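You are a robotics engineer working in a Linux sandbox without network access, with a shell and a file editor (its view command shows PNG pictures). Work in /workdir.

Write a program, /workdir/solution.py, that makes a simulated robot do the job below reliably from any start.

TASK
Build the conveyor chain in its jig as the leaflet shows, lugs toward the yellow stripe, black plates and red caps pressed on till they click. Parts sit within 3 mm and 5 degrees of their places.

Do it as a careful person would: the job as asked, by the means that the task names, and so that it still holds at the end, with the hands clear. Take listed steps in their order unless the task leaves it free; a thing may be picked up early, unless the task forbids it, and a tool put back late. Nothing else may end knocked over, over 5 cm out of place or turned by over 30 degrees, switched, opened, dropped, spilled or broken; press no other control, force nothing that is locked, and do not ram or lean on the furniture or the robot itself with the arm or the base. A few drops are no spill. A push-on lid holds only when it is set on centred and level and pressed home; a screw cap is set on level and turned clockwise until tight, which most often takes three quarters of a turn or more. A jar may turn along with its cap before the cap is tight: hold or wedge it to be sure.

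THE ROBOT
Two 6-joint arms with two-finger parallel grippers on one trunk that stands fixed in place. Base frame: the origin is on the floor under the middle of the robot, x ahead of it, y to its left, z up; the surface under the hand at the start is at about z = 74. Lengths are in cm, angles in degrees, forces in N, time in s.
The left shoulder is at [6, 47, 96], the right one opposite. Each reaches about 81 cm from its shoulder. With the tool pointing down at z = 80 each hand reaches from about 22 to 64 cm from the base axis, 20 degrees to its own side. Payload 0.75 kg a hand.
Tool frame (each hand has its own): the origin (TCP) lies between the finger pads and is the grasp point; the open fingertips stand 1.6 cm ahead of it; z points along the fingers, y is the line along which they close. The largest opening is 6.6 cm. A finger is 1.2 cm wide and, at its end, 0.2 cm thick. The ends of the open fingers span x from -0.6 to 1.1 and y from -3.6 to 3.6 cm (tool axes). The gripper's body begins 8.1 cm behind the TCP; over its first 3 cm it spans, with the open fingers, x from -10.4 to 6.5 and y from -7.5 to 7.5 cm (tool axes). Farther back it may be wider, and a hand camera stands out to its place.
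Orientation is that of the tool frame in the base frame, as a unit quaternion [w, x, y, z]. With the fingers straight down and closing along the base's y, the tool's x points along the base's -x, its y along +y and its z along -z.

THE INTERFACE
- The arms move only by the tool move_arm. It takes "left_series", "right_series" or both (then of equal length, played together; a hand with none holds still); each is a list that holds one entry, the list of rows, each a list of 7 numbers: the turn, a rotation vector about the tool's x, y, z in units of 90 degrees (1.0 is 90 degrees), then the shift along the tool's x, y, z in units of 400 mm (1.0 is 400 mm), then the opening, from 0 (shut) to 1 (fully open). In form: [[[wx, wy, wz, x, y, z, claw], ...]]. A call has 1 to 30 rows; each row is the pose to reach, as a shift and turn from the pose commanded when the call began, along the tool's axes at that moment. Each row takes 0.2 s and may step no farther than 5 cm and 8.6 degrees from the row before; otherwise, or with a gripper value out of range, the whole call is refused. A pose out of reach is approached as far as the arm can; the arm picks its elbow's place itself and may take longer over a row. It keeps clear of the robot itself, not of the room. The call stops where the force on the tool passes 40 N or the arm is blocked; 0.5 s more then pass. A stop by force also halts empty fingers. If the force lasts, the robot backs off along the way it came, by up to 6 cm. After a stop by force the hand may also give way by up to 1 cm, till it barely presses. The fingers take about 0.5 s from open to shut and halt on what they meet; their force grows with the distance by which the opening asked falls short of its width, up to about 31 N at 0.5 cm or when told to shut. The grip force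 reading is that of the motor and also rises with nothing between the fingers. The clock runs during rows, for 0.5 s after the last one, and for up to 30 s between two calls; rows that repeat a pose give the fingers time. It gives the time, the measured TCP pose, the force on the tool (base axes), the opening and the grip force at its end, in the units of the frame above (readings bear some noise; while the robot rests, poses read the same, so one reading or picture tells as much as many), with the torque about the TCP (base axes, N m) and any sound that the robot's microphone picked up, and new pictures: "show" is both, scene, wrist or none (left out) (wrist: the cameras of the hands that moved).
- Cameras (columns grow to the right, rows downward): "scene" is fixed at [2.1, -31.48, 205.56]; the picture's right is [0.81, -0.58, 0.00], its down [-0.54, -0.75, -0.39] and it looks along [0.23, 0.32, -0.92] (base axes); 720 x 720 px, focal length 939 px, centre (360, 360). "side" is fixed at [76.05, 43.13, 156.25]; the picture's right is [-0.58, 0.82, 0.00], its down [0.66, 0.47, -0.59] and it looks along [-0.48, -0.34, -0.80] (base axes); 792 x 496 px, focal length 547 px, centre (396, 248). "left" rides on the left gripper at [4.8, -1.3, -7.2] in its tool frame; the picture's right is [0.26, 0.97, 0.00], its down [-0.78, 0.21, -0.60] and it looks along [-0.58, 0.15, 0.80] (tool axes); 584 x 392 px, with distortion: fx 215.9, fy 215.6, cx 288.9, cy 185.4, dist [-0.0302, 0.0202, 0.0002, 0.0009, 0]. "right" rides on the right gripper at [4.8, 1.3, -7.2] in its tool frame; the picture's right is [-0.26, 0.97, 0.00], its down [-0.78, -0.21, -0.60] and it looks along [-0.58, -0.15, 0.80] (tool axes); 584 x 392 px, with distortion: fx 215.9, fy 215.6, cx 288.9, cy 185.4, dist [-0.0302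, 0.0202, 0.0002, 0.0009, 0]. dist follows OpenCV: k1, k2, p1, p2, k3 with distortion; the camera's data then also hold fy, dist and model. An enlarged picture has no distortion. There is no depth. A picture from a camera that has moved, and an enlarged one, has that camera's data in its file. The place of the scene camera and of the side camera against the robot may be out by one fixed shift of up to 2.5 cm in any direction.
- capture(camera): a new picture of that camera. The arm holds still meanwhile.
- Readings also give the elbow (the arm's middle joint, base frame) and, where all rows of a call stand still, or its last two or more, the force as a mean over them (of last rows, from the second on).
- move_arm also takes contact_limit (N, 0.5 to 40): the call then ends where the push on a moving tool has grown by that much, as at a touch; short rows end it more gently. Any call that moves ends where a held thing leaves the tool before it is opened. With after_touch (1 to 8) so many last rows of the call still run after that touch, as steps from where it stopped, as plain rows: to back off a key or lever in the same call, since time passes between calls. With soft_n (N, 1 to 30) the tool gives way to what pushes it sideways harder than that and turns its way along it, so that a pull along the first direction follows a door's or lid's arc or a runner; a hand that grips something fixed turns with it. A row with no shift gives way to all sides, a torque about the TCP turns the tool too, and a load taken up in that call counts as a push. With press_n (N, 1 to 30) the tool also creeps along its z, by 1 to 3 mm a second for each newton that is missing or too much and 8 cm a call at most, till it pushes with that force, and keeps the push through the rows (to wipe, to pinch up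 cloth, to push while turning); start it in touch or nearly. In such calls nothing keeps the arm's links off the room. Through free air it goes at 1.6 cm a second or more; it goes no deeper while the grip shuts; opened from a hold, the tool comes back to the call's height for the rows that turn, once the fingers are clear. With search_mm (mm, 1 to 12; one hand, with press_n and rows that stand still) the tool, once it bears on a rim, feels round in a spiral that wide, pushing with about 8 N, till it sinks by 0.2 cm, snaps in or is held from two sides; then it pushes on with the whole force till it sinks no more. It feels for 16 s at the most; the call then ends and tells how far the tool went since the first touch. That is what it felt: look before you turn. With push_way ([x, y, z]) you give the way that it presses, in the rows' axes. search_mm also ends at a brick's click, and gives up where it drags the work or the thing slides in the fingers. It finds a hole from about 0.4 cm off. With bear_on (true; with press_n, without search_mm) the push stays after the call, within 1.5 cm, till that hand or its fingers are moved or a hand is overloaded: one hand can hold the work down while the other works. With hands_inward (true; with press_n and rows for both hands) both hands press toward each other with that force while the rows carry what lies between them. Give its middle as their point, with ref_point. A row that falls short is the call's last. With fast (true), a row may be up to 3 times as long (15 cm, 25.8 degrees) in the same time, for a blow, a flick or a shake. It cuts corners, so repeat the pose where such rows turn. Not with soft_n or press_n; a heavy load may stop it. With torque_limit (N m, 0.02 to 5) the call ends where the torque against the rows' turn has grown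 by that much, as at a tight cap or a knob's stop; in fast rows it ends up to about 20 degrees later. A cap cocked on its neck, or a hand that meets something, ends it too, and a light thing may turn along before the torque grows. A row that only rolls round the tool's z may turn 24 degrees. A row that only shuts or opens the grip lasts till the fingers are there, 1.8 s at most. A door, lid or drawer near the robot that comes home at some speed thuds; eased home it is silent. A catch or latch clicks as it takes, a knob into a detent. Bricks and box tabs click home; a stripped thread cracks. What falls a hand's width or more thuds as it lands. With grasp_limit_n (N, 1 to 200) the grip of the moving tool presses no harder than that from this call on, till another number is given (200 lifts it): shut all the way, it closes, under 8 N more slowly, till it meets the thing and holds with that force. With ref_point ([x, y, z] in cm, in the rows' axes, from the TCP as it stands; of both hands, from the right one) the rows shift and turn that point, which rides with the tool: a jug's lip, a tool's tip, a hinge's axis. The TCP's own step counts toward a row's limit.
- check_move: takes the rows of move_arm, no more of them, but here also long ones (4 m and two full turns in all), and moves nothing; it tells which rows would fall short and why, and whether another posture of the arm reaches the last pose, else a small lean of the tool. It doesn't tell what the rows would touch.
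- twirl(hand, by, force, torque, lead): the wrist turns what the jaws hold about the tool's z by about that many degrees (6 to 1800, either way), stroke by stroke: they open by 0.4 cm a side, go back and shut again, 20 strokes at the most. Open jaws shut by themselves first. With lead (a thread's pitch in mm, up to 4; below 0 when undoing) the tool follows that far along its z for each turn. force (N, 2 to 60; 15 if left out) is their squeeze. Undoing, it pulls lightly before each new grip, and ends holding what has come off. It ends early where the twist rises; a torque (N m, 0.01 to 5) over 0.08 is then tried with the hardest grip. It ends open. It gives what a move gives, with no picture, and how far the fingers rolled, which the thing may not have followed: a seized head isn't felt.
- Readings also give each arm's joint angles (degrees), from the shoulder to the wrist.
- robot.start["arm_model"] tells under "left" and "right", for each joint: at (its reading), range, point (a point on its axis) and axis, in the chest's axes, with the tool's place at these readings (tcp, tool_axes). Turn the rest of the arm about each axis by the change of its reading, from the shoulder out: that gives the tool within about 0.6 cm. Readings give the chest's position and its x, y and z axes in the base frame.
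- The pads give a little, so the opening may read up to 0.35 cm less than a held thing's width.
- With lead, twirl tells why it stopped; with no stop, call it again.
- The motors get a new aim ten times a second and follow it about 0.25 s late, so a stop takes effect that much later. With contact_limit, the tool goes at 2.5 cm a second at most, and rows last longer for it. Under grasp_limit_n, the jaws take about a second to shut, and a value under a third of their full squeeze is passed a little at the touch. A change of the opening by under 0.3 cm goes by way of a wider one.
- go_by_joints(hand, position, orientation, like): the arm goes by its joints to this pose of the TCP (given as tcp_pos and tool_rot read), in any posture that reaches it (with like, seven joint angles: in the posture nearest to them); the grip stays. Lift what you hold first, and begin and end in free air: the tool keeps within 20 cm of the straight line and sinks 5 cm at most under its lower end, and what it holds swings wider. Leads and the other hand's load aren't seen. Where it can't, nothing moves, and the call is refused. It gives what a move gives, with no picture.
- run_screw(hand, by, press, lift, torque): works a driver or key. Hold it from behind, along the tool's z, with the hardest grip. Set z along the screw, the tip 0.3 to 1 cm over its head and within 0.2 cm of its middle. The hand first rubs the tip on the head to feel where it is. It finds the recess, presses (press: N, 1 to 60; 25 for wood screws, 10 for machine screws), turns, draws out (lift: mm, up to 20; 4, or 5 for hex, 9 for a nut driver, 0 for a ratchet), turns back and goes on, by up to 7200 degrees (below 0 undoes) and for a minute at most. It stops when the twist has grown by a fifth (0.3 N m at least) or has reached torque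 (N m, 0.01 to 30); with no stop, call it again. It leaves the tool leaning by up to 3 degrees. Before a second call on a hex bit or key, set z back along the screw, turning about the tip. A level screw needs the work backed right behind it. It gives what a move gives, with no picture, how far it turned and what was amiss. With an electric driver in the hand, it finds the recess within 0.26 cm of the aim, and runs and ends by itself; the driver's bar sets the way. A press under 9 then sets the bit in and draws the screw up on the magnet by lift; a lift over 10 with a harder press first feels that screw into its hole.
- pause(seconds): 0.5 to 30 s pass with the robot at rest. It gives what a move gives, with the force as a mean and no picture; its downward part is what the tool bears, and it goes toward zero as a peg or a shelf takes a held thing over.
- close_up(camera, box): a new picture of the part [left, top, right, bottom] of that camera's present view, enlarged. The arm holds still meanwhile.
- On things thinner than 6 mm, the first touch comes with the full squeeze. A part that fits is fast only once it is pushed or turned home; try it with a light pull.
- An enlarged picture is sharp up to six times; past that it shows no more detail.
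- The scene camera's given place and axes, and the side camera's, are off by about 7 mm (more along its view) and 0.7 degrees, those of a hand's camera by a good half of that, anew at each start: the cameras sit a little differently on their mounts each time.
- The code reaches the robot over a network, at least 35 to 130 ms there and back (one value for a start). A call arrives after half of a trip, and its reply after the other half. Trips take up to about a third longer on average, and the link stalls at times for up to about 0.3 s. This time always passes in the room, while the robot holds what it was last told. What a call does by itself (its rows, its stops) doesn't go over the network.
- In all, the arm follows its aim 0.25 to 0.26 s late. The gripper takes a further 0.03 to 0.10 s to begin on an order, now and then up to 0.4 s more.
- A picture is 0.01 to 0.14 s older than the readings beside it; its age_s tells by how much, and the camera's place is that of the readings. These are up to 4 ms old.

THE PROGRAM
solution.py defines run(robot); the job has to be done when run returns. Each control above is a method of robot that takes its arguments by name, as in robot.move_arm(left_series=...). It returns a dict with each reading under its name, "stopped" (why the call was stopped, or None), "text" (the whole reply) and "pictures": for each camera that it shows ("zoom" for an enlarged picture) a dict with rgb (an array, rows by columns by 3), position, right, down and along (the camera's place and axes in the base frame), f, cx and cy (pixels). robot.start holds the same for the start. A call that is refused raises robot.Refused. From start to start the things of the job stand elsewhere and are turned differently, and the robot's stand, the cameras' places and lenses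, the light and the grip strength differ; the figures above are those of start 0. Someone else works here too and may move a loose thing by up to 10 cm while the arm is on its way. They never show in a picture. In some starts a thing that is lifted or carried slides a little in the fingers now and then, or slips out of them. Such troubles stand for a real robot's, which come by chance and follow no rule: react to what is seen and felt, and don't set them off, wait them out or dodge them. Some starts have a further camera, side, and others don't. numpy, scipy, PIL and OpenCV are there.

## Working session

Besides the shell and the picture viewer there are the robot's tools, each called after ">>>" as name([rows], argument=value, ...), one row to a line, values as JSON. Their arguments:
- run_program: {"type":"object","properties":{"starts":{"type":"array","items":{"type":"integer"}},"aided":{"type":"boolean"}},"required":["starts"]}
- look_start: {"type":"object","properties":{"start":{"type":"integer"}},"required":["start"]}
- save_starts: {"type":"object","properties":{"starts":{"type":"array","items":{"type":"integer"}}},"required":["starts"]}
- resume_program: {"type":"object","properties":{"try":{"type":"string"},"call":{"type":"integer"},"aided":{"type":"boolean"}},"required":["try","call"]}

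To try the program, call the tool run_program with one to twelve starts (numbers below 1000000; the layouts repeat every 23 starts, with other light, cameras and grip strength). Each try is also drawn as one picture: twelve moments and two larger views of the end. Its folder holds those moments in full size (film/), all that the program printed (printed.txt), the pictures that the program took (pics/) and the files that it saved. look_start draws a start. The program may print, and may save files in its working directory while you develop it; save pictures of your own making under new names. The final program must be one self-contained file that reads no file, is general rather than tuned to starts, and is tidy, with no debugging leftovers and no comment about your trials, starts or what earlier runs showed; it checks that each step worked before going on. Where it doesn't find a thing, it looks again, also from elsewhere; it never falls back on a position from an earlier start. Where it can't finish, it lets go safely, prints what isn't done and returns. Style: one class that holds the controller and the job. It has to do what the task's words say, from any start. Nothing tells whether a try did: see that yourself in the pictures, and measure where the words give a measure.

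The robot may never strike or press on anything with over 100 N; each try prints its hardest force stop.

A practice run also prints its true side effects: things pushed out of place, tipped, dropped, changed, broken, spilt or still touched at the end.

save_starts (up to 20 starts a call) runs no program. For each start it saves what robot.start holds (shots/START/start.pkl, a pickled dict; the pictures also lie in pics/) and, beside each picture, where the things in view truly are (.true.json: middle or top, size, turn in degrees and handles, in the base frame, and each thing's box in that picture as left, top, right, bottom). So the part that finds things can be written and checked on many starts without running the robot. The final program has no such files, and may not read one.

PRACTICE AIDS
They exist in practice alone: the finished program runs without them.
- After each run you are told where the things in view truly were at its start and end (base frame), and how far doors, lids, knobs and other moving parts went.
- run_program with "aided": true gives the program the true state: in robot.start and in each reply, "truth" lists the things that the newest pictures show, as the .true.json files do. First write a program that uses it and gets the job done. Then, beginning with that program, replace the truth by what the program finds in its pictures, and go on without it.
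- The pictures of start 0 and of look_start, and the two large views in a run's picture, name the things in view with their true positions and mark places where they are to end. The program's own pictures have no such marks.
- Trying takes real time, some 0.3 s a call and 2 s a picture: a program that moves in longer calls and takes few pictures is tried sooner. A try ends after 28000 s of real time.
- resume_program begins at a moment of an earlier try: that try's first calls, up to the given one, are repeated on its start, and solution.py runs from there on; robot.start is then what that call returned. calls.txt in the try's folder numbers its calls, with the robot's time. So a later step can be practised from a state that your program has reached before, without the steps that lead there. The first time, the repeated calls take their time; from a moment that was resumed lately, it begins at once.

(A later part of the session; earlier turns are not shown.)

```bash
cd /workdir; cat src/55_kinds.py src/60_class.py
```

```text
# ---------------------------------------------------------------- the kinds of parts and their seats

def new_kind(name, shape, turns, holds=(), rolls=(), tips=180, level=0.0, entries=(), clicks=False):
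    """A kind of thing, which looks the same at the yaws in `turns` and may lie tipped by up to `tips` degrees.

    A hold is (gripped point, height of the fingertips, yaw of the hand, width, cost), and gives grasps that lean
    about the line of the grip. A roll is (gripped point, yaw, width), and gives grasps from all round that line.
    `level` is the height of the seated part's underside over the jig's top, and `entries` are the heights at which
    it must be lined up on its way down.
    """
    grasps, righting = [], []
    for (point, low, yaw, width, cost), flip, lean in product(holds, (0, 180), np.radians(range(-48, 49, 8))):
        depth = (point[2] - low - 0.5 * abs(np.sin(lean))) / np.cos(lean)
        tool = pose(point, DOWN @ turn((0, lean, 0)), yaw + flip) @ pose(UP * (depth - FINGERTIP))
        grasps.append(SimpleNamespace(tool=tool, width=width, cost=cost + 6 * lean ** 2, flush=low == 0,
                                      steady=cost < 3 and abs(lean) < 0.6))
    for (point, yaw, width), flip, lean in product(rolls, (0, 180), np.radians(range(-180, 180, 10))):
        tool = pose(point, DOWN @ turn((0, lean, 0)), yaw + flip) @ pose(UP * (0.3 - FINGERTIP))
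        righting.append(SimpleNamespace(tool=tool, width=width, cost=4 * abs(lean), flush=False))
    corners = np.vstack([corners for _, corners in shape.solids])
    height = corners[:, 2].max()
    return SimpleNamespace(name=name, shape=shape, turns=np.array([pose(yaw=yaw) for yaw in turns]), grasps=grasps,
                           righting=righting, tips=tips, corners=corners, radius=norm(corners[:, :2], axis=1).max(),
                           height=height, middle=UP * height / 2, level=level, entries=entries, clicks=clicks)


ROUND = range(0, 360, 20)
PIN_TOP, NECK_TOP, POST_TOP, BUSH_TOP = 3.7, 2.4, 2.0, 1.9
WEB = 0.8  # The width of a black plate's end, gripped with one finger in the hole.
PIN_LINK = new_kind("pin link", pin_link_shape(), (0, 180), tips=130, level=-SHEET, entries=[0],
                    holds=[((0, 0, 1.0), 0.8, 90, 5.86, 0), ((0, 0, 0.2), 0, 0, 2.39, 3)]
                    + [((ENDS[1], 0, 1.8), 0.7, yaw, 0.78, 4) for yaw in (0, 45, 90, 135)],
                    rolls=[((0, 0, 1.8), 90, 5.86), ((ENDS[1], 0, 1.8), 90, 0.78)])
BUSH_LINK = new_kind("bush link", bush_link_shape(), (0, 180), level=0, entries=[PIN_TOP, POST_TOP],
                     holds=[((ENDS[1], 0, 1.0), 0.6, 90, 1.48, 0), ((0, 0, 0.2), 0, 0, 2.39, 2.5)]
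                     + [((ENDS[1], 0, 1.0), 0.6, yaw, 1.48, 3) for yaw in (0, 50, 130)],
                     rolls=[((ENDS[1], 0, 1.3), 90, 1.48), ((0, 0, 0.2), 0, 2.39)])
ROLLER = new_kind("roller", roller_shape(), ROUND, tips=100, level=SHEET, entries=[PIN_TOP, NECK_TOP, BUSH_TOP],
                  holds=[((0, 0, 0.6), 0.3, 0, 2.86, 0)], rolls=[((0, 0, 0.8), 0, 2.86)])
BLACK_PLATE = new_kind("black plate", black_plate_shape(), (0, 180), tips=55, level=2.0, entries=[PIN_TOP, NECK_TOP],
                       holds=[((x, 0, 0.2), low, 0, 2.39, 2 * x + 1 + 2 * low) for x in (0, 1.1, 2.2)
                              for low in (0, -0.25, -0.5)] + [((ENDS[1] + 0.82, 0, 0.2), 0, 90, WEB, 18)], clicks=True)
LUG_PLATE = new_kind("lug plate", lug_plate_shape(), (0,), level=2.4, entries=[PIN_TOP],
                     holds=[((0, 2.015, 1.0), 0.6, 0, 0.33, 0), ((0, 2.015, 0.8), 0.4, 90, 2.76, 3)],
                     rolls=[((0, 2.015, 1.0), 90, 2.76)])
CAP = new_kind("cap", cap_shape(), ROUND, level=2.8, entries=[PIN_TOP], holds=[((0, 0, 0.45), 0.2, 0, 1.5, 0)],
               rolls=[((0, 0, 0.55), 0, 1.5)], clicks=True)
TRAY = new_kind("tray", tray_shape(), (0, 180))
KINDS = (PIN_LINK, BUSH_LINK, ROLLER, BLACK_PLATE, LUG_PLATE, CAP, TRAY)

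# The leaflet's steps in their order, with the chain's joints numbered from 0 to 5 along the jig.
INNER, OUTER = ([0, 1], [2, 3], [4, 5]), ([1, 2], [3, 4])


def new_seat(kind, joints):
    """A place in the chain, with the heights of the tops that a part has to get over on its way there."""
    stands = {PIN_TOP: any(0 < joint < 5 for joint in joints), POST_TOP: 0 in joints or 5 in joints}
    return SimpleNamespace(kind=kind, joints=joints, pose=pose(((np.mean(joints) - 2.5) * PITCH, 0, kind.level)),
                           entries=[top for top in kind.entries if stands.get(top, True)])


def ends_of(seat, frame):
    """Where a part for the seat has its joints when it is at this pose."""
    return carry(frame, [(x, 0, 0) for x in (ENDS if len(seat.joints) > 1 else [0])])


SEATS = [new_seat(kind, joints) for kind, places in (
    (PIN_LINK, OUTER), (BUSH_LINK, INNER), (ROLLER, [[k] for k in range(6)]), (BLACK_PLATE, INNER),
    (LUG_PLATE, OUTER), (CAP, [[k] for k in range(1, 5)])) for joints in places]

JIG, LEAFLET, BORE = jig_shape(), leaflet_shape(), bore_shape()
TABLE_TOP = blocks_shape((-200, 200, -200, 200, TABLE)).solids
SURROUNDINGS = blocks_shape((-50, 18.5, -60, 60, 83), (-50, 100, 68, 90, 150), (-50, 100, -90, -68, 150))
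JIG_TEMPLATE = level_template(JIG_HEIGHT, 3, 180, (oblong(-16, 16, -2.975, 2.1), BLUE), (STRIPE, YELLOW))
LEAFLET_TEMPLATE = level_template(0, 1.5, 25, ([(0, 21.1), (0, -21.1)], LIGHT), ([(8, 22), (0, 21.1)], LIGHT),
                                ([(0, -21.1), (8, -22)], LIGHT))
# Outlines to search for, the share of each that must show, and the kinds that it may turn out to be.
SOUGHT = ((level_template(0.4, 4, 90, (TRAY_OUTLINE, LIGHT)), 0.65, [TRAY]),
          (level_template(0.6, 12, 0, (circle(0.78, 12)[:, :2], RED)), 0.78, [CAP]),
          (level_template(1.5, 10, 0, (circle(1.45, 12)[:, :2], LIGHT), (circle(0.78, 12)[::-1, :2], LIGHT)), 0.8,
           [ROLLER]),
          (level_template(0.7, 8, 90, (OUTLINE, DARK)), 0.68, [BUSH_LINK, BLACK_PLATE]),
          (level_template(0.7, 8, 90, (OUTLINE, ANY)), 0.8, [PIN_LINK, LUG_PLATE]),
          (level_template(1.0, 8, 90, (OUTLINE, ANY), *[(circle(0.44, 6)[:, :2] + (x, 0), ANY) for x in ENDS * 2]), 0.7,
           [LUG_PLATE]))


def turned_over(kind, frame):
    """The pose at which a part shows much the same outline with its other side up."""
    return frame @ pose(UP * (SHEET if kind.radius > 2 else kind.height), DOWN)


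def nearly_level(part, lean):
    """How a held part stands on a spot when it is as level as a hand that leans by so many degrees can hold it."""
    lean = np.clip(np.arctan2(part.grip[0, 2], -part.grip[2, 2]), -np.radians(lean), np.radians(lean))
    axes = tipping((np.sin(lean), 0, -np.cos(lean)) @ part.grip[:3, :3], UP)
    return pose(-UP * (part.kind.corners @ axes[2]).min(), axes)


def shunned(part, tools):
    """A cost for each pose of the hand by how much it is like those that failed with this part."""
    distances = [norm(tools - missed, axis=(-2, -1)) for missed in part.misses]
    return sum((3 * np.exp(-distance) for distance in distances), np.zeros(tools.shape[:-2]))


def resting(kind, frame, play):
    """A measured pose, set level if it nearly is, and then down on the table if that is within the play."""
    if tilt_of(frame) > (2 if kind is BLACK_PLATE or kind is LUG_PLATE else 4):
        return frame
    frame = pose(frame[:3, 3], yaw=yaw_of(frame))
    if frame[2, 3] < TABLE + play and play:
        frame[2, 3] = TABLE
    return frame


# ---------------------------------------------------------------- the robot at work

CARRY_LEVEL = TABLE + 12.5
SLACKS = (1.6, 0.7)
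DETOUR = 4.0
JIG_WEIGHT = 0.1
TILTS = np.radians([(0, 0, 0), (0, -8, 0), (0, 8, 0), (0, -17, 0), (0, 17, 0), (-12, 0, 0), (12, 0, 0)])
LOOKOUTS = np.array([(-14, 12), (2, 12), (18, 12), (18, 36), (2, 36), (-14, 36)])
FEELERS = np.vstack([np.zeros((3, 3)), circle(0.11, 4)])


class ChainBuilder:
    """Finds the parts with the hand cameras and sets them into the jig one by one."""

    def __init__(self, robot):
        self.robot = robot
        self.arms = [new_arm(side, robot.start) for side in ("left", "right")]
        self.jig = self.placed = None
        self.clicked = self.troubled = False
        self.unready = self.arms[::-1]
        self.loose = []
        self.leaflet = []
        self.built = []

    # ------------------------------------------------------------ moving

    def listen(self, reply):
        """Notes whether a part has clicked home, or has popped off again."""
        heard = str(reply.get("heard"))
        self.clicked = (self.clicked or "snap" in heard or "click" in heard) and not heard.endswith("pop")
        return reply

    def send(self, arm, aims):
        """Plays the commanded poses as rows and takes the readings at their end."""
        reply = self.listen(self.robot.move_arm(**{arm.side + "_series": [rows_for(arm, aims)]}))
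        joints = joints_at(arm, read_tool(reply, arm.side))
        forget(arm, norm(joints - arm.joints))
        arm.aim, arm.joints, arm.width = aims[-1], joints, reply[arm.side + "_grip_width"]
        if reply["stopped"] or "out of reach" in reply["text"]:
            arm.aim = tool_at(arm, joints)
            raise RuntimeError(f"the {arm.side} arm stopped: {reply['stopped'] or 'out of reach'}")
        if arm.held and arm.width < EMPTY:
            raise RuntimeError(f"the {arm.held.kind.name} slipped out of the fingers")

    def drive(self, arm, commands, pace=4.0, tail=()):
        """Runs through the commanded joint angles at about `pace` cm a row, and then through the tail row by row."""
        commands = np.vstack([joints_at(arm, arm.aim), commands])
        aims = [tool_at(arm, joints) for joints in commands]
        steps = np.array([gap(after, before) for before, after in zip(aims, aims[1:])])
        rows = np.maximum(norm(steps[:, 3:], axis=1) / pace, np.degrees(norm(steps[:, :3], axis=1)) / 7.5)
        marks = np.r_[0, np.cumsum(rows + 1e-6)]
        ticks = np.linspace(0, marks[-1], int(marks[-1]) + 2)[1:]
        commands = np.array([np.interp(ticks, marks, one) for one in commands.T]).T
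        aims = [tool_at(arm, joints) for joints in [*commands, *tail]]
        for first in range(0, len(aims), 23):
            self.send(arm, aims[first:first + 23])

    def led(self, arm, wanted):
        """The commands that take the joints along a path: each joint is led by its friction."""
        if (wanted[:, 2] < 9).any():
            raise RuntimeError(f"the {arm.side} arm cannot reach that far")
        ways = np.diff(np.vstack([arm.joints, wanted]), axis=0)
        return wanted + arm.lag + JOINT_FRICTION * np.clip(ways / 0.1, -1, 1)

    def follow(self, arm, path, pace=4.0, push=0.0):
        """Goes along true poses and ends pushing down with `push` N."""
        commands = self.led(arm, joints_for(arm, path))
        if push:
            commands = np.vstack([commands, commands[-1] - push * error_rates(arm)[5, OFFSETS] / JOINT_STIFFNESS])
        self.drive(arm, commands, pace)

    def move(self, arm, goal, pace=2.0, push=0.0):
        self.follow(arm, line(true_tool(arm), goal), pace, push)

    def land(self, arm, goal, touches=False, back=UP):
        """Comes down on a pose with every joint in motion, so that friction leaves the same lag each time."""
        wanted, ways = joints_for(arm, goal), run_up(arm, back)
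        onto = self.led(arm, np.linspace(arm.joints, wanted - ways, 4)[1:])
        last = wanted + arm.lag + JOINT_FRICTION * np.sign(ways)
        shares = (0.8, 0.65, 0.52, 0.4, 0.27, 0.13, 0) if touches else (0.6, 0.3, 0.1, 0)
        self.drive(arm, onto, 2.0, [onto[-1]] + [last - share * ways for share in shares])
        miss = norm(gap(goal, true_tool(arm)) * [2, 2, 2, 1, 1, 0.5])
        if not touches:
            short = wanted - arm.joints
            arm.lag += np.clip(miss * 3.5, 0.35, 0.85) * short / max(1, np.abs(short).max() / 1.5)
        return miss

    def bear(self, arm, push):
        """Adds so many newtons to the hand's push straight down."""
        lead = error_rates(arm)[5, OFFSETS] / JOINT_STIFFNESS
        self.send(arm, [tool_at(arm, joints_at(arm, arm.aim) - lead * (k + 1)) for k in range(push)])

    def rub(self, arm):
        """Rubs a lightly pressed part to and fro with the wrist while the waist sweeps it across."""
        beats = np.arange(1, 29) * np.pi / 2
        swings = np.outer(np.sin(beats / 7), [0.55, 0, 0, 0, 0, 0.55]) + np.outer(np.sin(beats), [0, 0, 0, 0, 1.6, 0])
        self.send(arm, [tool_at(arm, joints) for joints in joints_at(arm, arm.aim) + swings])

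    def settle(self, arm, goal, within=0.06, tries=4):
        """Works the hand onto a pose in free air."""
        above = np.inf
        for _ in range(tries):
            if self.land(arm, goal) < within:
                return
            before, above = above, true_tool(arm)[2, 3] - goal[2, 3]
            if above > 0.35 and abs(above - before) < 0.06:
                raise RuntimeError(f"the {arm.side} hand has come down on something")

    def travel(self, arm, goal):
        """Goes up, swings over everything on the table and comes down to the goal."""
        for other in self.arms:
            if other is not arm:
                self.park(other)
        arm.parked = False
        self.swing(arm, goal)

    def swing(self, arm, goal):
        here = true_tool(arm)
        up, over = (shifted(end, UP * max(CARRY_LEVEL - end[2, 3], 0)) for end in (here, goal))
        shares = np.linspace(0, 1, 25)[1:]
        first, last = joints_at(arm, np.array([up, over]))
        across = [tool_at(arm, first + (last - first) * share) for share in shares]
        for tool, share in zip(across, shares):
            tool[2, 3] = up[2, 3] + (over[2, 3] - up[2, 3]) * share
        rise = line(here, up) if up[2, 3] > here[2, 3] else []
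        fall = line(over, goal) if over[2, 3] > goal[2, 3] else []
        realign(arm, arm.lag)
        self.follow(arm, rise + across + fall)

    def free(self, arm):
        """Lifts a hand off whatever it met."""
        for _ in range(2):
            with suppress(RuntimeError):
                self.send(arm, [shifted(arm.aim, UP * rise) for rise in (0.8, 1.6, 2.5)])
        realign(arm, joints_at(arm, arm.aim) - arm.joints + JOINT_FRICTION * [0, 1, 1, 0, -1, 0])

    def park(self, arm):
        if not arm.parked:
            self.swing(arm, pose((32, 40 * arm.sign, TABLE + 24), DOWN))
            arm.parked = True

    def set_opening(self, arm, opening):
        opening = float(np.clip(opening, 0, FULL_OPENING))
        if opening != arm.opening:
            arm.opening = opening
            self.send(arm, [arm.aim])

    # ------------------------------------------------------------ looking

    def snap(self, arm, box):
        """An enlarged picture from a hand's camera, with the camera where it is believed to be."""
        reply = self.listen(self.robot.close_up(camera=arm.side, box=[int(edge) for edge in box]))
        shot = reply["pictures"]["zoom"]
        arm.joints = joints_at(arm, camera_of(shot) @ inv(arm.mount))
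        return new_picture(shot, true_tool(arm) @ arm.eye)

    def look(self, arm, points, margin=0.0):
        """A picture that holds the given points, with a margin in cm around them."""
        whole = arm.view
        whole.camera = true_tool(arm) @ arm.eye
        pixels = project(whole, np.reshape(points, (-1, 1, 3)) + circle(margin, 8)).reshape(-1, 2)
        low = np.clip(pixels.min(0), 0, whole.size - 40)
        return self.snap(arm, [*low, *np.clip(pixels.max(0), low + 40, whole.size)])

    def in_hand(self, arm):
        """The solids of a hand and of what it holds."""
        tool = true_tool(arm)
        solids = solids_at(fingers_shape(arm.width), tool)
        return solids + (solids_at(arm.held.kind.shape, tool @ arm.held.grip) if arm.held else [])

    def find_fingers(self, arm):
        """Learns where the camera sits against the fingers."""
        corners = [finger_point(4, side, 0, 1, rise) for side in (-1, 1) for rise in (-1, 3.5)]
        guess, doubt = np.eye(4), spread(0.3, 0.4)
        for opening in (1.5, 4.0):
            self.set_opening(arm, opening)
            picture = self.look(arm, carry(true_tool(arm), corners), 0.5)
            picture.camera = arm.eye
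            shape = fingers_shape(arm.width)
            found = fit(shape, guess, [picture], doubt, 20, start=slide(shape, guess, picture, picture.f / 9))
            if found.score < 0.6:
                return False
            guess, doubt = found.pose, inv(inv(doubt) + found.information)
        arm.eye = inv(guess) @ arm.eye
        return True

    def assembly(self, *more):
        """The jig with all that is built in it, as one shape."""
        shape = new_shape()
        add_shape(shape, JIG, np.eye(4))
        for seat in (*self.built, *more):
            add_shape(shape, seat.kind.shape, seat.pose)
        return shape

    def locate(self, arm, picture, *more):
        """Corrects the belief about the arm from a picture of the jig; tells whether the jig was made out."""
        shape, hiders, tool, rates = self.assembly(*more), self.in_hand(arm), true_tool(arm), error_rates(arm)
        doubt = rates @ arm.doubt @ rates.T * JIG_WEIGHT
        found = fit(shape, self.jig, [picture], doubt, 12, hiders, tool[:3, 3])
        if found.score < 0.6:
            start = slide(shape, self.jig, picture, picture.f / 8, hiders, (-4, -2, 0, 2, 4))
            start = fit(shape, self.jig, [picture], doubt * 10, 24, hiders, tool[:3, 3], start).pose
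            again, freer = (fit(shape, self.jig, [picture], doubt * k, 8, hiders, tool[:3, 3], start) for k in (1, 10))
            found = better(max(found, again, key=lambda one: one.score), freer)
        if found.score < 0.42:
            return False
        learn(arm, self.jig @ inv(found.pose) @ tool, found.information * JIG_WEIGHT)
        picture.camera = true_tool(arm) @ arm.eye
        return True

    def look_at_jig(self, arm):
        return self.locate(arm, self.look(arm, carry(self.jig, [(-16, 0, 0), (16, 0, 0)]), 5))

    def hover(self, arm, spot, height, yaw=0):
        """Takes an empty hand to where a spot on the table shows clear of the fingers; it leans if that is far."""
        spot = np.array([*np.clip(spot, *WORK_AREA), TABLE])
        upright = pose(spot, DOWN, yaw) @ pose((0.24 * height - 3, 0, -height))
        axis = unit(np.cross(spot - arm.shoulder, UP))
        for lean in np.radians(sorted(range(-24, 45, 4), key=abs)):
            tool = nudged(upright, np.r_[axis * lean, 0, 0, 0], spot)
            tool[2, 3] = TABLE + height
            if (joints_for(arm, tool)[1:3] > (-5, 35)).all():
                break
        self.travel(arm, tool)
        self.set_opening(arm, FULL_OPENING)

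    def find_jig(self, arm):
        for spot in ((44, 6), (44, -14), (44, 26), (58, 6)):
            self.hover(arm, spot, 28)
            picture = self.look(arm, (*spot, TABLE), 26)
            for guess in search(JIG_TEMPLATE, picture, WORK_AREA, 0.5):
                guess = shifted(guess, UP * JIG_HEIGHT)
                found = fit(JIG, guess, [picture], spread(3, 2), 16, self.in_hand(arm))
                found = fit(JIG, found.pose, [picture], spread(3, 2), 8, self.in_hand(arm))
                if found.score > 0.45:
                    if self.jig is None:
                        self.jig = pose(guess[:3, 3], yaw=yaw_of(found.pose))
                    learn(arm, self.jig @ inv(found.pose) @ true_tool(arm), inv(spread(1, 0.5)))
                    return
        raise RuntimeError("the jig was not found")

    def calibrate(self, arm):
        """Learns the arm's errors by looking at the jig from several sides."""
        for spot in ((42, 30), (50, 18), (38, 6)):
            self.hover(arm, (spot[0], spot[1] * arm.sign), 14)
            if self.find_fingers(arm):
                break
        else:
            raise RuntimeError(f"the {arm.side} fingers were not made out")
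        self.find_jig(arm)
        for along, height, yaw in ((4, 18, 0), (10, 13, 40), (-4, 13, -50), (8, 13, -140)):
            self.hover(arm, self.jig[:2, 3] + (0, along * arm.sign), height, yaw * arm.sign)
            self.look_at_jig(arm)
```

```bash
cd /workdir; cat src/65_scan.py src/70_plan.py
```

```text
    # ------------------------------------------------------------ finding the parts

    def obstacles(self, but=None):
        """The solids of all that stands on the table."""
        solids = self.leaflet + solids_at(self.assembly(), self.jig)
        return sum((solids_at(thing.kind.shape, thing.pose) for thing in self.loose if thing is not but), solids)

    def surroundings(self):
        """The solids of the robot's own base and of what may stand beside the table."""
        base = pose(np.mean([arm.errors[AT_BASE] for arm in self.arms], axis=0))
        return solids_at(SURROUNDINGS, base)

    def find_leaflet(self, arm):
        spot = self.jig[:2, 3] + (22, 0)
        self.hover(arm, spot, 32, -15 * arm.sign)
        picture = self.look(arm, (*spot, TABLE), 32)
        doubt, hiders = spread([0.5, 2, 4], [2, 2, 0.1]), self.in_hand(arm)
        for guess in islice(search(LEAFLET_TEMPLATE, picture, spot + [[-14, -25], [14, 25]], 0.6), 1):
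            fits = [fit(LEAFLET, guess @ pose((0, y, 0)), [picture], doubt, 16, hiders) for y in range(-12, 13, 3)]
            self.leaflet = solids_at(LEAFLET, max(fits, key=lambda one: one.score).pose)

    def identify(self, arm, kinds, guess):
        """Takes a close look at something seen, and notes it if it is one of the kinds."""
        picture = self.look(arm, carry(guess, kinds[0].corners), 1.2)
        hiders = self.in_hand(arm)
        tries = []
        for reach in (20, 12):
            for kind, yaw in product(kinds, (0, 180)):
                if yaw == 0 or kind is LUG_PLATE:
                    found = fit(kind.shape, guess @ pose(yaw=yaw), [picture], spread(3, 0.8), reach, hiders)
                    tries.append((fit(kind.shape, found.pose, [picture], spread(4, 0.8), 8, hiders), kind))
            found, kind = max(tries, key=lambda one: (one[0].score - 0.3) * one[0].count)
            guess = pose(found.pose[:3, 3], yaw=yaw_of(found.pose))
        if found.score > (0.52 if kind is BUSH_LINK else 0.57) and -1 < found.pose[2, 3] - TABLE < 3:
            self.loose.append(SimpleNamespace(kind=kind, pose=resting(kind, found.pose, 0.5), misses=[]))

    def scan(self, arm, spot, leeway=0.0):
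        """Looks over the table around a spot and notes the things there that are not known yet."""
        self.hover(arm, spot, 32)
        area = np.array(spot) + [[-11, -14], [11, 14]]
        area[0, 0] = max(area[0, 0], self.jig[0, 3] - 22.5)
        picture = self.look(arm, np.c_[oblong(*area.T.ravel()), [TABLE] * 4], 4)
        for template, least, kinds in SOUGHT:
            for guess in search(template, picture, area + [[-1.5], [1.5]], least - leeway):
                middle = carry(template.plane, [(*guess[:2, 3], 0)])
                middle += 2 * unit(middle - picture.camera[:3, 3])
                known = [solid for thing in self.loose if (thing.kind is TRAY) == (kinds[0] is TRAY)
                         for solid in solids_at(thing.kind.shape, thing.pose)]
                if not hidden(middle, picture.camera[:3, 3], known + self.leaflet + solids_at(JIG, self.jig), 0.3)[0]:
                    self.identify(arm, kinds, guess)

    def survey(self, arm, leeway=0.0):
        """Scans an arm's half of the table."""
        for spot in self.jig[:2, 3] + LOOKOUTS * (1, arm.sign):
            self.scan(arm, spot, leeway)

    def open_seats(self):
        return [seat for seat in SEATS if not any(seat is done for done in self.built)]

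    def parts_of(self, kind):
        return [thing for thing in self.loose if thing.kind is kind]

    def surplus(self, kind):
        return len(self.parts_of(kind)) - sum(seat.kind is kind for seat in self.open_seats())

    def strays(self, arm, kind, picture, point, reach, count):
        """The likeliest poses near a point of a part that is none of the known things."""
        known = [(thing.kind, thing.pose) for thing in self.loose if self.surplus(thing.kind) <= 0]
        known += [(kind, self.jig @ seat.pose) for seat in self.built if seat.kind is kind]
        masks = sum((solids_at(one.shape, frame) for one, frame in known), self.leaflet + self.in_hand(arm))
        template = tumbled_template(kind, np.array(point), picture.camera[:3, 3])
        return list(islice(search(template, picture, reach * np.array([[-1, -1], [1, 1]]), 0.55, masks), count))

    def support(self, kind, found, picture, hiders):
        """The merit of a part's fit, less that of the chain's edges that show where the part would hide them."""
        seen = visible_edges(kind.shape, found.pose, picture)
        if part_coloured(sample(picture.rgb, (seen.pixels - 3 * seen.normals)[None])).mean() < 0.5:
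            return 0
        whole = fit(self.assembly(), self.jig, [picture], spread(0.5, 0.15), 12, hiders)
        hiders = hiders + solids_at(kind.shape, found.pose)
        rest = fit(self.assembly(), whole.pose, [picture], spread(0.01, 0.001), 3, hiders)
        return merit(found) - max(merit(whole) - merit(rest), 0)

    def examine(self, arm, kind, point):
        """Looks from two sides at what may be a part in any pose; notes it and tells so if both pictures agree."""
        pictures, hiders = [], []
        for aside in (-5, 5):
            self.hover(arm, point[:2] + (2, aside), 15)
            pictures.append(self.look(arm, point, kind.radius + 2.5))
            hiders.append(self.in_hand(arm))
        best, frame = 20, None
        for way, height in product((1, -1), (1, 4)):
            views = pictures[::way], hiders[::way]
            guesses = self.strays(arm, kind, views[0][0], (*point[:2], TABLE + height), 3, 3)
            for guess in guesses + [turned_over(kind, guess) for guess in guesses[:1]]:
                fits = fit_in_both(kind.shape, guess, *views)
                lowest = carry(fits[0].pose, kind.corners)[:, 2].min() - TABLE
                dbg('  try %.2f %.2f' % (fits[0].score, fits[1].score), fits[0].count, fits[1].count, fmt(fits[0].pose))
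                if min(map(merit, fits)) > best and -0.7 < lowest < 6 and tilt_of(fits[0].pose) < kind.tips + 10:
                    worth = min(self.support(kind, *view) for view in zip(fits, *views))
                    dbg('  support %.0f %.0f' % (min(map(merit, fits)), worth))
                    if worth > best:
                        best, frame = worth, fits[0].pose
        if frame is not None:
            dbg('NOTE found', fmt(frame))
            self.loose.append(SimpleNamespace(kind=kind, pose=resting(kind, frame, 0.3), misses=[]))
        return frame is not None

    def hunt(self, arm, kind, spot):
        """Looks around a spot for a part that may lie tipped over or on other things; tells whether it was found."""
        self.hover(arm, spot, 32)
        point = (*spot, TABLE + 2)
        guesses = self.strays(arm, kind, self.look(arm, point, 17), point, 13, 4)
        return any(self.examine(arm, kind, carry(guess, kind.middle)) for guess in guesses)

    def look_for(self, arm, part):
        """Forgets a part that is not where it was, and looks around there."""
        self.loose = [thing for thing in self.loose if thing is not part]
        if self.surplus(part.kind) >= 0 or not self.hunt(arm, part.kind, part.pose[:2, 3]):
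            self.scan(arm, part.pose[:2, 3])

    def seek(self, kind):
        """Looks for a missing part: among the things of which there seem to be too many, and then all over."""
        for thing in self.loose:
            if not self.parts_of(kind) and thing.kind is not TRAY and self.surplus(thing.kind) > 0:
                self.look_for(min(self.arms, key=lambda arm: norm(arm.shoulder - thing.pose[:3, 3])), thing)
        for leeway in (0, 0.1):
            for arm in self.arms:
                if not self.parts_of(kind):
                    self.survey(arm, leeway)
            for arm, step in product(self.arms, LOOKOUTS):
                if not self.parts_of(kind):
                    self.hunt(arm, kind, self.jig[:2, 3] + (step - 50 * leeway) * (1, arm.sign))

    def sight(self, arm, part):
        """Measures a loose part's pose afresh; tells whether it is still there."""
        picture = self.look(arm, carry(part.pose, part.kind.corners), 1.5)
        shape, hiders = part.kind.shape, self.in_hand(arm)
        doubt = spread(3 if part.kind.radius > 2 else 0.5, 0.4)
        found = fit(shape, part.pose, [picture], doubt, 14, hiders)
        for tilt in TILTS if part.kind.radius > 2 else TILTS[:1]:
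            if found.score < 0.75:
                start = slide(shape, part.pose @ pose(axes=turn(tilt)), picture, 60, hiders, (-5, 0, 5))
                start = fit(shape, start, [picture], doubt, 20, hiders).pose
                found = better(found, fit(shape, start, [picture], doubt, 8, hiders))
        other = turned_over(part.kind, found.pose)
        if part.kind is CAP and fit(BORE, other, [picture], spread(0.5, 0.1), 8, hiders).score > 0.45:
            found.pose = other
        if found.score > 0.45:
            part.pose = resting(part.kind, found.pose, 0)
        return found.score > 0.45

    # ------------------------------------------------------------ choosing arm and grasp

    def strain(self, arm, tools, stretch=0.0):
        """A cost for each pose that grows toward the joints' limits and is infinite `stretch` degrees beyond them."""
        raised = np.array(tools)
        raised[..., 2, 3] = CARRY_LEVEL
        joints = joints_for(arm, [tools, raised])
        room = np.minimum(joints - JOINT_LIMITS[0], JOINT_LIMITS[1] - joints).min((0, -1))
        costs = np.where(room > 0, 2 * np.exp(-room / 8), 2 - 5 * room) + 8 * tools[..., 2, 1] ** 2
        return np.where((room > -stretch) & (tools[..., 2, 2] < -0.6), costs, np.inf)

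    def crowding(self, part, tools, widths, slack):
        """A cost for each pose by how near the hand comes to other things; the last axis runs over the widths."""
        solids = self.obstacles(part) + self.surroundings() + TABLE_TOP
        solids = [solid for solid in solids if clearance(tools[..., :3, 3], [solid]).min() < 16]
        costs = []
        for column, width in zip(tools.swapaxes(0, 1), widths):
            points, needed = hand_points(min(width + slack, FULL_OPENING), width)
            points = np.array([carry(tool, points) for tool in column])
            costs.append(6 * np.maximum(1 - clearance(points + UP * 0.3, solids) / needed, 0).max(1) ** 2)
        return np.array(costs).T

    def free_spots(self, part):
        """Poses on the table at which a part could be set down, and costs for how near they are to other things."""
        spots = np.array([(*self.jig[:2, 3] + step, TABLE) for step in product(range(-15, 16, 3), range(-30, 31, 3))])
        room = clearance(spots - UP * 10, self.obstacles(part)) - part.kind.radius
        room = np.minimum(room, (spots[:, 0] - 24) / 2)
        yaws = range(0, 360 // len(part.kind.turns), 30)
        return (np.array([pose(spot, yaw=yaw) for spot in spots[room > 0.8] for yaw in yaws]),
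                np.repeat(6 * np.exp(-room[room > 0.8] / 1.5), len(yaws)))

    def takes(self, part, grasps):
        """The cost of picking a part up for each arm, slack, turn and grasp."""
        tools = part.pose @ part.kind.turns[:, None] @ np.array([grasp.tool for grasp in grasps])
        widths = [grasp.width for grasp in grasps]
        costs = np.array([self.crowding(part, tools, widths, slack) + 0.5 / slack for slack in SLACKS])
        costs += [grasp.cost for grasp in grasps] + shunned(part, tools)
        costs[0] += [np.inf if grasp.flush and grasp.width == WEB else 0 for grasp in grasps]
        return np.array([costs + self.strain(arm, tools, 2.5) for arm in self.arms])

    def gives(self, part, seat, takes):
        """Where a part may go next, its seat first, and the cost from there on for each arm, place, turn and grasp."""
        grasps, home = part.kind.grasps, self.jig @ seat.pose
        tools = part.kind.turns[:, None] @ np.array([grasp.tool for grasp in grasps])
        own, widths = np.array([(grasp.cost, grasp.width) for grasp in grasps]).T
        at_home = self.crowding(part, home @ tools, widths, 0.7) + [0 if grasp.steady else np.inf for grasp in grasps]
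        seats = np.array([at_home + self.strain(arm, home @ tools) for arm in self.arms])
        if (takes + seats.min(1)).min() <= DETOUR:
            return [home], seats[:, None]
        spots, near = self.free_spots(part)
        near += DETOUR + 0.02 * norm(spots[:, :3, 3] - home[:3, 3], axis=1)
        there = np.array([self.strain(arm, spots[:, None, None] @ tools) for arm in self.arms])
        onward = (there.min(2) + own + seats.min(1)[:, None]).min((0, 2)) + near
        best = np.argsort((there.min(2) + takes[:, None]).min((0, 2)) + onward)[:24]
        there = there[:, best] + [self.crowding(part, spot @ tools, widths, SLACKS[0]) for spot in spots[best]]
        onward = (there.min(2) + own + seats.min(1)[:, None]).min((0, 2)) + near[best]
        return [home, *spots[best]], np.hstack([seats[:, None], there + onward[:, None, None]])

    def plan(self, part, seat):
        """The cheapest next move for a part: into its seat, to a spot from which it can get there, or upright."""
        kind = part.kind
        tipped = tilt_of(part.pose) > TIPPED and kind.righting
        grasps = kind.righting if tipped else kind.grasps
        takes = self.takes(part, grasps)
        goals, gives = [None], np.zeros(takes.shape)
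        if not tipped:
            goals, gives = self.gives(part, seat, takes.min((1, 2)))
        totals = takes.min((1, 2)) + gives.min((1, 2))
        side, index = least_at(totals)
        slack, turned = least_at(takes[side][..., index])
        goal, goal_turned = least_at(gives[side][..., index])
        return SimpleNamespace(cost=totals.min(), arm=self.arms[side], part=part, grasp=grasps[index],
                               slack=SLACKS[slack], turn=kind.turns[turned], goal=goals[goal],
                               goal_turn=kind.turns[goal_turned], seats=goal == 0 and not tipped)
```

```bash
cd /workdir; cat src/75_handle.py src/80_job.py
```

```text
    # ------------------------------------------------------------ handling a part

    def pick(self, plan):
        """Takes the part, over which the hand stands."""
        arm, part, grasp = plan.arm, plan.part, plan.grasp
        tool = part.pose @ plan.turn @ grasp.tool
        back = unit(UP - tool[:3, 1] * tool[2, 1])
        top = min(carry(part.pose, part.kind.corners)[:, 2].max() - tool[2, 3] + FINGERTIP, 3) + 0.5
        fingers, around = carry(tool, hand_points(FULL_OPENING, grasp.width)[0][:18]), self.obstacles(part)
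        rise = max(top, 1.8)
        while rise < 6 and clearance(fingers + back * rise, around).min() < 0.3:
            rise += 0.5
        self.settle(arm, shifted(tool, back * rise), 0.25)
        if not self.sight(arm, part):
            raise RuntimeError(f"the {part.kind.name} was lost from sight")
        tool = part.pose @ plan.turn @ grasp.tool
        part.misses.append(tool)
        self.set_opening(arm, grasp.width + plan.slack)
        self.settle(arm, shifted(tool, back * max(top, 1.2)), 0.1)
        self.land(arm, shifted(tool, -UP * 0.25 * grasp.flush), True, back)
        before = true_tool(arm)
        if before[2, 3] > tool[2, 3] + 0.5:
            raise RuntimeError(f"the fingers did not get down around the {part.kind.name}")
        self.set_opening(arm, 0)
        if abs(arm.width + 0.15 - grasp.width) > 0.35 or arm.width < 0.03:
            self.set_opening(arm, grasp.width + plan.slack)
            raise RuntimeError(f"the fingers missed the {part.kind.name}")
        part.grip = inv(before) @ part.pose @ plan.turn
        part.grip[1, 3] = inv(grasp.tool)[1, 3]
        arm.held, part.grasp = part, grasp
        self.move(arm, shifted(before, UP * 2.5))
        self.look_at_held(arm)

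    def watch_held(self, arm, picture):
        """Measures how the held part sits in the fingers."""
        part, tool = arm.held, true_tool(arm)
        shape, guess = part.kind.shape, tool @ part.grip
        hiders, tips = solids_at(fingers_shape(arm.width), tool), carry(tool, UP)
        doubt = spread(2 if part.kind.radius > 2 else 1, 0.12)
        found = fit(shape, guess, [picture], doubt, 10, hiders, tips)
        for swing in (0, -10, 10, -20, 20, -35, 35):
            if found.score < 0.55:
                start = nudged(guess, np.r_[tool[:3, 1] * np.radians(swing), 0, 0, 0], tips)
                start = slide(shape, start, picture, 40, hiders, (-8, 0, 8))
                start = fit(shape, start, [picture], doubt * 9, 20, hiders).pose
                found = better(found, fit(shape, start, [picture], doubt, 8, hiders))
        if found.score < 0.4:
            raise RuntimeError(f"the {part.kind.name} was not made out in the fingers")
        part.grip = inv(tool) @ found.pose

    def check_grip(self, arm):
        """Refuses a grip in which the part has turned or slid too far to be set in."""
        grip, grasp = arm.held.grip, arm.held.grasp
        lean, twist = np.degrees(np.arccos(-grip[2, 2])), abs(grip[1, 2]) * max(grasp.width, 3)
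        slid = carry(inv(grip), UP * FINGERTIP) - carry(grasp.tool, UP * FINGERTIP)
        if lean > 40 or twist > 0.6 or slid[2] > (0.22 if grasp.flush else 0.65):
            raise RuntimeError(f"the {arm.held.kind.name} has slid in the fingers")

    def look_at_held(self, arm):
        self.watch_held(arm, self.look(arm, carry(true_tool(arm) @ arm.held.grip, arm.held.kind.corners), 1.5))

    def let_go(self, arm, slack=0.9):
        part, arm.held = arm.held, None
        part.pose, part.misses = true_tool(arm) @ part.grip, []
        self.set_opening(arm, arm.width + slack)

    def set_down(self, arm, goal):
        """Lowers the held part until it stands on the table, and lets go."""
        part = arm.held
        part.misses.append(goal @ inv(part.grip))
        self.travel(arm, shifted(goal @ inv(part.grip), UP * 3.5))
        with suppress(RuntimeError):
            self.look_at_held(arm)
        tool = goal @ inv(part.grip)
        if norm(gap(tool, part.misses[-1])[:3]) > 0.2:
            raise RuntimeError(f"the {part.kind.name} has turned in the fingers")
        self.settle(arm, shifted(tool, UP * 1.5), 0.25, 2)
        for rise in (0.7, -0.15):
            self.land(arm, shifted(tool, UP * rise), touches=True)
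            if true_tool(arm)[2, 3] > tool[2, 3] + rise + 0.3:
                break
        self.let_go(arm, 1.4)
        part.pose = goal
        if tilt_of(goal) > 8:
            self.look_for(arm, part)

    def put_aside(self, arm):
        """Sets the held part down at a free spot nearby, as level as the hand can."""
        part = arm.held
        spots, near = self.free_spots(part)
        stands = np.array([nearly_level(part, lean) for lean in (25, 32, 39, 46)])
        tools = spots[:, None, None] @ part.kind.turns[:, None] @ stands @ inv(part.grip)
        costs = self.strain(arm, tools) + 0.01 * norm(joints_for(arm, tools) - arm.joints, axis=-1)
        costs += near[:, None, None] + [0.1 * tilt_of(stand) for stand in stands] + shunned(part, tools)
        best = np.argsort(costs.min((1, 2)))[:40]
        tools, costs = tools[best], costs[best]
        costs += [self.crowding(part, some, [arm.width] * len(stands), 1.4) for some in tools]
        while costs.min() < 50 and not self.reaches(arm, tools[least_at(costs)]):
            costs[least_at(costs)[0]] += 50
        self.set_down(arm, tools[least_at(costs)] @ part.grip)

    def look_at_seat(self, arm, seat, height):
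        points = carry(self.jig @ seat.pose, seat.kind.corners)
        return self.look(arm, [points, points + UP * (height - seat.kind.level)], 5.5 - 0.9 * seat.kind.radius)

    def watch_seat(self, arm, seat, height):
        """Looks at a seat and at the part held over it; gives how far the part is below that height."""
        picture = self.look_at_seat(arm, seat, height)
        self.watch_held(arm, picture)
        if not self.locate(arm, picture) and not self.look_at_jig(arm):
            raise RuntimeError("the jig was not made out")
        return height - self.held_height(arm, seat)

    def over_seat(self, arm, seat, turned, height):
        """The pose of the hand at which its part is right over the seat, at a height from the jig's top."""
        self.check_grip(arm)
        return shifted(self.jig @ seat.pose @ turned @ inv(arm.held.grip), UP * (height - seat.kind.level))

    def line_up(self, arm, seat, turned, height):
        for _ in range(4):
            self.settle(arm, self.over_seat(arm, seat, turned, height), 0.1)
            self.watch_seat(arm, seat, height)
            if norm(gap(self.over_seat(arm, seat, turned, height), true_tool(arm)) * [2, 2, 2, 1, 1, 0.4]) < 0.15:
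                return

    def held_height(self, arm, seat):
        """How high over the jig's top the higher end of the held part is."""
        return ends_of(seat, inv(self.jig) @ true_tool(arm) @ arm.held.grip)[:, 2].max()

    def enter(self, arm, seat, turned, entry):
        """Gets the held part over the top of a pin, post or bush, or over a pocket's rim."""
        pocket = seat.kind is PIN_LINK
        for attempt, aside in enumerate(FEELERS):
            goal = self.over_seat(arm, seat, turned, entry - (0.35 if pocket else 0.2))
            # A link that is on its pin already can only swing about it to find the post.
            step = np.r_[0, 0, aside[0] / PITCH, 0, 0, 0] if entry == POST_TOP else np.r_[0, 0, 0, aside]
            self.land(arm, nudged(goal, step, goal[:3, 3]), touches=True)
            depth = 0
            if not pocket:
                self.bear(arm, 3)
                depth = self.watch_seat(arm, seat, entry)
            if depth < 0.25 and not self.clicked:
                dbg('MORE %.2f' % depth)
                self.rub(arm)
                depth = self.watch_seat(arm, seat, entry)
            dbg('ENTRY', seat.kind.name, seat.joints, entry, attempt, 'h=%.2f' % (entry - depth), fg(gap(inv(self.jig) @ true_tool(arm) @ arm.held.grip, seat.pose @ turned)), 'click' * self.clicked)
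            if self.clicked or depth > (0.1 if pocket else 0.22):
                return
            self.settle(arm, self.over_seat(arm, seat, turned, entry + 0.3), 0.1, 2)
        raise RuntimeError(f"the {seat.kind.name} did not go on")

    def press_home(self, arm, seat):
        """Pushes the held part down until it lies on the one below it, or clicks."""
        kind = seat.kind
        depth = kind.level - self.held_height(arm, seat)
        for push in (5, 9, 12) if kind.clicks else (2, 3, 4):
            self.move(arm, shifted(true_tool(arm), UP * depth), 0.7, push)
            depth = self.watch_seat(arm, seat, kind.level)
            dbg('PUSH', push, 'h=%.2f' % (kind.level - depth), 'click' * self.clicked)
            if self.clicked if kind.clicks else depth > -0.25:
                break

    def shows(self, arm, seat):
        """Tells whether a picture shows a part at home in the seat."""
        picture = self.look_at_seat(arm, seat, seat.kind.level)
        self.locate(arm, picture, seat)
        shrunk = [(planes + (0, 0, 0, 0.09), corners) for planes, corners in solids_at(self.assembly(), self.jig)]
        found = fit(seat.kind.shape, self.jig @ seat.pose, [picture], spread(0.3, 0.02), 4, self.in_hand(arm) + shrunk)
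        dbg('SEATED', seat.kind.name, seat.joints, '%.2f' % found.score, found.count, 'click' * self.clicked)
        return found.count > 50 and found.score > (0.62 if seat.kind is PIN_LINK else 0.47)

    def leave(self, arm):
        """Lets go of a part in the jig and lifts the hand off it."""
        with suppress(RuntimeError):
            self.move(arm, true_tool(arm))
        self.placed = arm, arm.held
        self.let_go(arm)
        self.move(arm, shifted(true_tool(arm), UP * 3.5))

    def tamp(self, arm, seat, part):
        """Presses a loose part home with the shut fingertips, if it is seen to be on its pins."""
        if not (self.look_at_jig(arm) and self.sight(arm, part)):
            return
        aside = np.abs(ends_of(seat, inv(self.jig @ seat.pose) @ part.pose)) - np.abs(ends_of(seat, np.eye(4)))
        dbg('NOTE tamp', np.abs(aside).max(0))
        if (np.abs(aside) > (0.3, 0.3, 0.7)).any():
            return
        self.set_opening(arm, 0)
        tool = true_tool(arm)
        tip = carry(tool, (np.clip(-4 * tool[2, 0], -0.45, 0.45), 0, FINGERTIP))
        tool = shifted(tool, carry(self.jig @ seat.pose, UP * seat.kind.height) - tip)
        self.settle(arm, shifted(tool, UP * 1.6), 0.1)
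        self.land(arm, tool, touches=True)
        for _ in range(5):
            if not self.clicked:
                self.bear(arm, 4)
        self.move(arm, shifted(true_tool(arm), UP * 3.5))
        self.set_opening(arm, FULL_OPENING)

    def shows_from_above(self, arm, seat):
        self.hover(arm, (self.jig @ seat.pose)[:2, 3], 11, -40 * arm.sign)
        return self.look_at_jig(arm) and self.shows(arm, seat)

    def check_seat(self, seat):
        """Counts the part that was left in the jig as built if it has clicked home or is seen at home."""
        arm, part = self.placed
        self.set_opening(arm, FULL_OPENING)
        dbg('NOTE shows' if seat.kind.clicks and not self.shows(arm, seat) else '')
        if seat.kind.clicks and not self.clicked:
            self.tamp(arm, seat, part)
        home = self.clicked if seat.kind.clicks else self.shows(arm, seat) or self.shows_from_above(arm, seat)
        self.placed, self.clicked = None, False
        if home:
            self.loose = [thing for thing in self.loose if thing is not part]
            self.built.append(seat)

    def insert(self, arm, seat, turned):
        """Lowers the held part into its seat and lets go."""
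        self.travel(arm, self.over_seat(arm, seat, turned, seat.entries[0] + 2))
        self.look_at_jig(arm)
        self.watch_seat(arm, seat, seat.entries[0] + 2)
        self.line_up(arm, seat, turned, seat.entries[0] + 0.4)
        self.clicked = False
        for entry in seat.entries:
            if self.held_height(arm, seat) > entry - 0.25:
                self.enter(arm, seat, turned, entry)
        self.press_home(arm, seat)
        self.leave(arm)

    # ------------------------------------------------------------ the job

    def reaches(self, arm, tool):
        """Asks the robot whether the hand gets to a pose without meeting the robot's body."""
        aim = tool_at(arm, joints_for(arm, shifted(tool, -UP * 0.7)))
        if aim[0, 3] - 25 * aim[0, 2] > 32:
            return True
        reply = self.robot.check_move(**{arm.side + "_series": [rows_for(arm, [aim])]})
        return "body" not in reply["text"]

    def approach(self, seat):
        """Chooses a part for a seat and brings a hand over it; gives the plan once the part was seen there."""
        for _ in range(12):
            self.seek(seat.kind)
            parts = self.parts_of(seat.kind)
            on_jig = [part for part in parts
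                      if (np.abs(carry(inv(self.jig) @ part.pose, part.kind.corners)) < (16, 3, 30)).all(1).any()]
            plans = [self.plan(part, seat) for part in on_jig or parts]
            plan = min(plans, key=lambda one: one.cost - 0.03 * one.part.pose[1, 3], default=None)
            if plan is None or plan.cost == np.inf:
                break
            dbg('PLAN', seat.kind.name, seat.joints, plan.arm.side, 'cost %.1f' % plan.cost, fmt(plan.part.pose), 'tool', fmt(plan.part.pose @ plan.turn @ plan.grasp.tool @ pose(axes=DOWN)), 'w', plan.grasp.width, plan.slack, plan.seats, plan.goal is not None and fmt(plan.goal))
            arm, part, before = plan.arm, plan.part, plan.part.pose
            self.travel(arm, shifted(before @ plan.turn @ plan.grasp.tool, UP * 7))
            self.set_opening(arm, FULL_OPENING)
            if not self.sight(arm, part):
                self.look_for(arm, part)
            elif not self.reaches(arm, part.pose @ plan.turn @ plan.grasp.tool):
                part.misses.append(part.pose @ plan.turn @ plan.grasp.tool)
            elif norm(gap(part.pose, before) * [5, 5, 5, 1, 1, 1]) < 0.9:
                return plan
        return None

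    def advance(self, seat):
        """Moves a part into the seat or nearer to it; tells whether there was one to move."""
        plan = self.approach(seat)
        if plan:
            self.pick(plan)
            if plan.seats:
                self.insert(plan.arm, seat, plan.goal_turn)
            elif plan.goal is None:
                self.put_aside(plan.arm)
            else:
                self.set_down(plan.arm, plan.goal @ plan.goal_turn)
        return plan is not None

    def check_pin_links(self, arm):
        """Makes sure of the pin links that nothing holds down yet, and looks for any that has left its pocket."""
        held_down = {joint for seat in self.built if seat.kind is BUSH_LINK for joint in seat.joints}
        for seat in self.built:
            if held_down.isdisjoint(seat.joints) and not self.shows_from_above(arm, seat):
                self.built = [other for other in self.built if other is not seat]
                self.hunt(arm, seat.kind, (self.jig @ seat.pose)[:2, 3])

    def recover(self, arm, seat):
        """Gets a hand clear after trouble, and leaves, puts down or looks for the part that it had."""
        part = arm.held
        if part:
            place = (inv(self.jig) @ true_tool(arm) @ part.grip)[:3, 3]
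            lost, low = arm.width < EMPTY, place[2] - seat.entries[0]
            if norm(place[:2] - seat.pose[:2, 3]) < 1 and (self.clicked or low < (3 if lost else -0.5)):
                self.leave(arm)
            elif lost:
                self.let_go(arm)
        elif arm.opening == 0:
            self.set_opening(arm, arm.width + 1)
        self.free(arm)
        if self.placed or self.unready:
            return
        if arm.held:
            self.put_aside(arm)
        elif part:
            self.look_for(arm, part)
        self.check_pin_links(arm)

    def step(self, seat):
        """Does the next thing toward filling a seat; tells whether there is hope of filling it."""
        try:
            if self.troubled:
                for arm in self.arms:
                    if not arm.parked:
                        self.recover(arm, seat)
                self.troubled = False
            elif self.unready:
                self.prepare(self.unready[0])
                del self.unready[0]
            elif self.placed:
                self.check_seat(seat)
            else:
                return self.advance(seat)
        except (RuntimeError, self.robot.Refused) as trouble:
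            dbg('TROUBLE', trouble)
            self.troubled = True
        return True

    def prepare(self, arm):
        self.calibrate(arm)
        if not self.leaflet:
            self.find_leaflet(arm)
        self.survey(arm)
        dbg('COUNTS' * (arm is self.arms[0]), [sum(t.kind is k for t in self.loose) for k in KINDS])

    def finish(self):
        """Puts down whatever is still held, takes the hands away and tells what is not done."""
        for arm in sorted(self.arms * 3, key=lambda one: one.parked):
            try:
                if arm.held:
                    self.put_aside(arm)
                self.park(arm)
            except (RuntimeError, self.robot.Refused):
                arm.held = arm.held if arm.width >= EMPTY else None
                self.free(arm)
        missing = Counter(seat.kind.name for seat in self.open_seats())
        if missing:
            print("Not done. Still to be fitted:", ", ".join(f"{count} x {name}" for name, count in missing.items()))

    def work(self):
        """Fills the seats in the leaflet's order, and gives up after thirty steps that get no further."""
        most = steps = 0
        while self.open_seats() and steps < 30 and self.step(self.open_seats()[0]):
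            most, steps = max(most, len(self.built)), 0 if len(self.built) > most else steps + 1
        self.finish()


def run(robot):
    ChainBuilder(robot).work()
```

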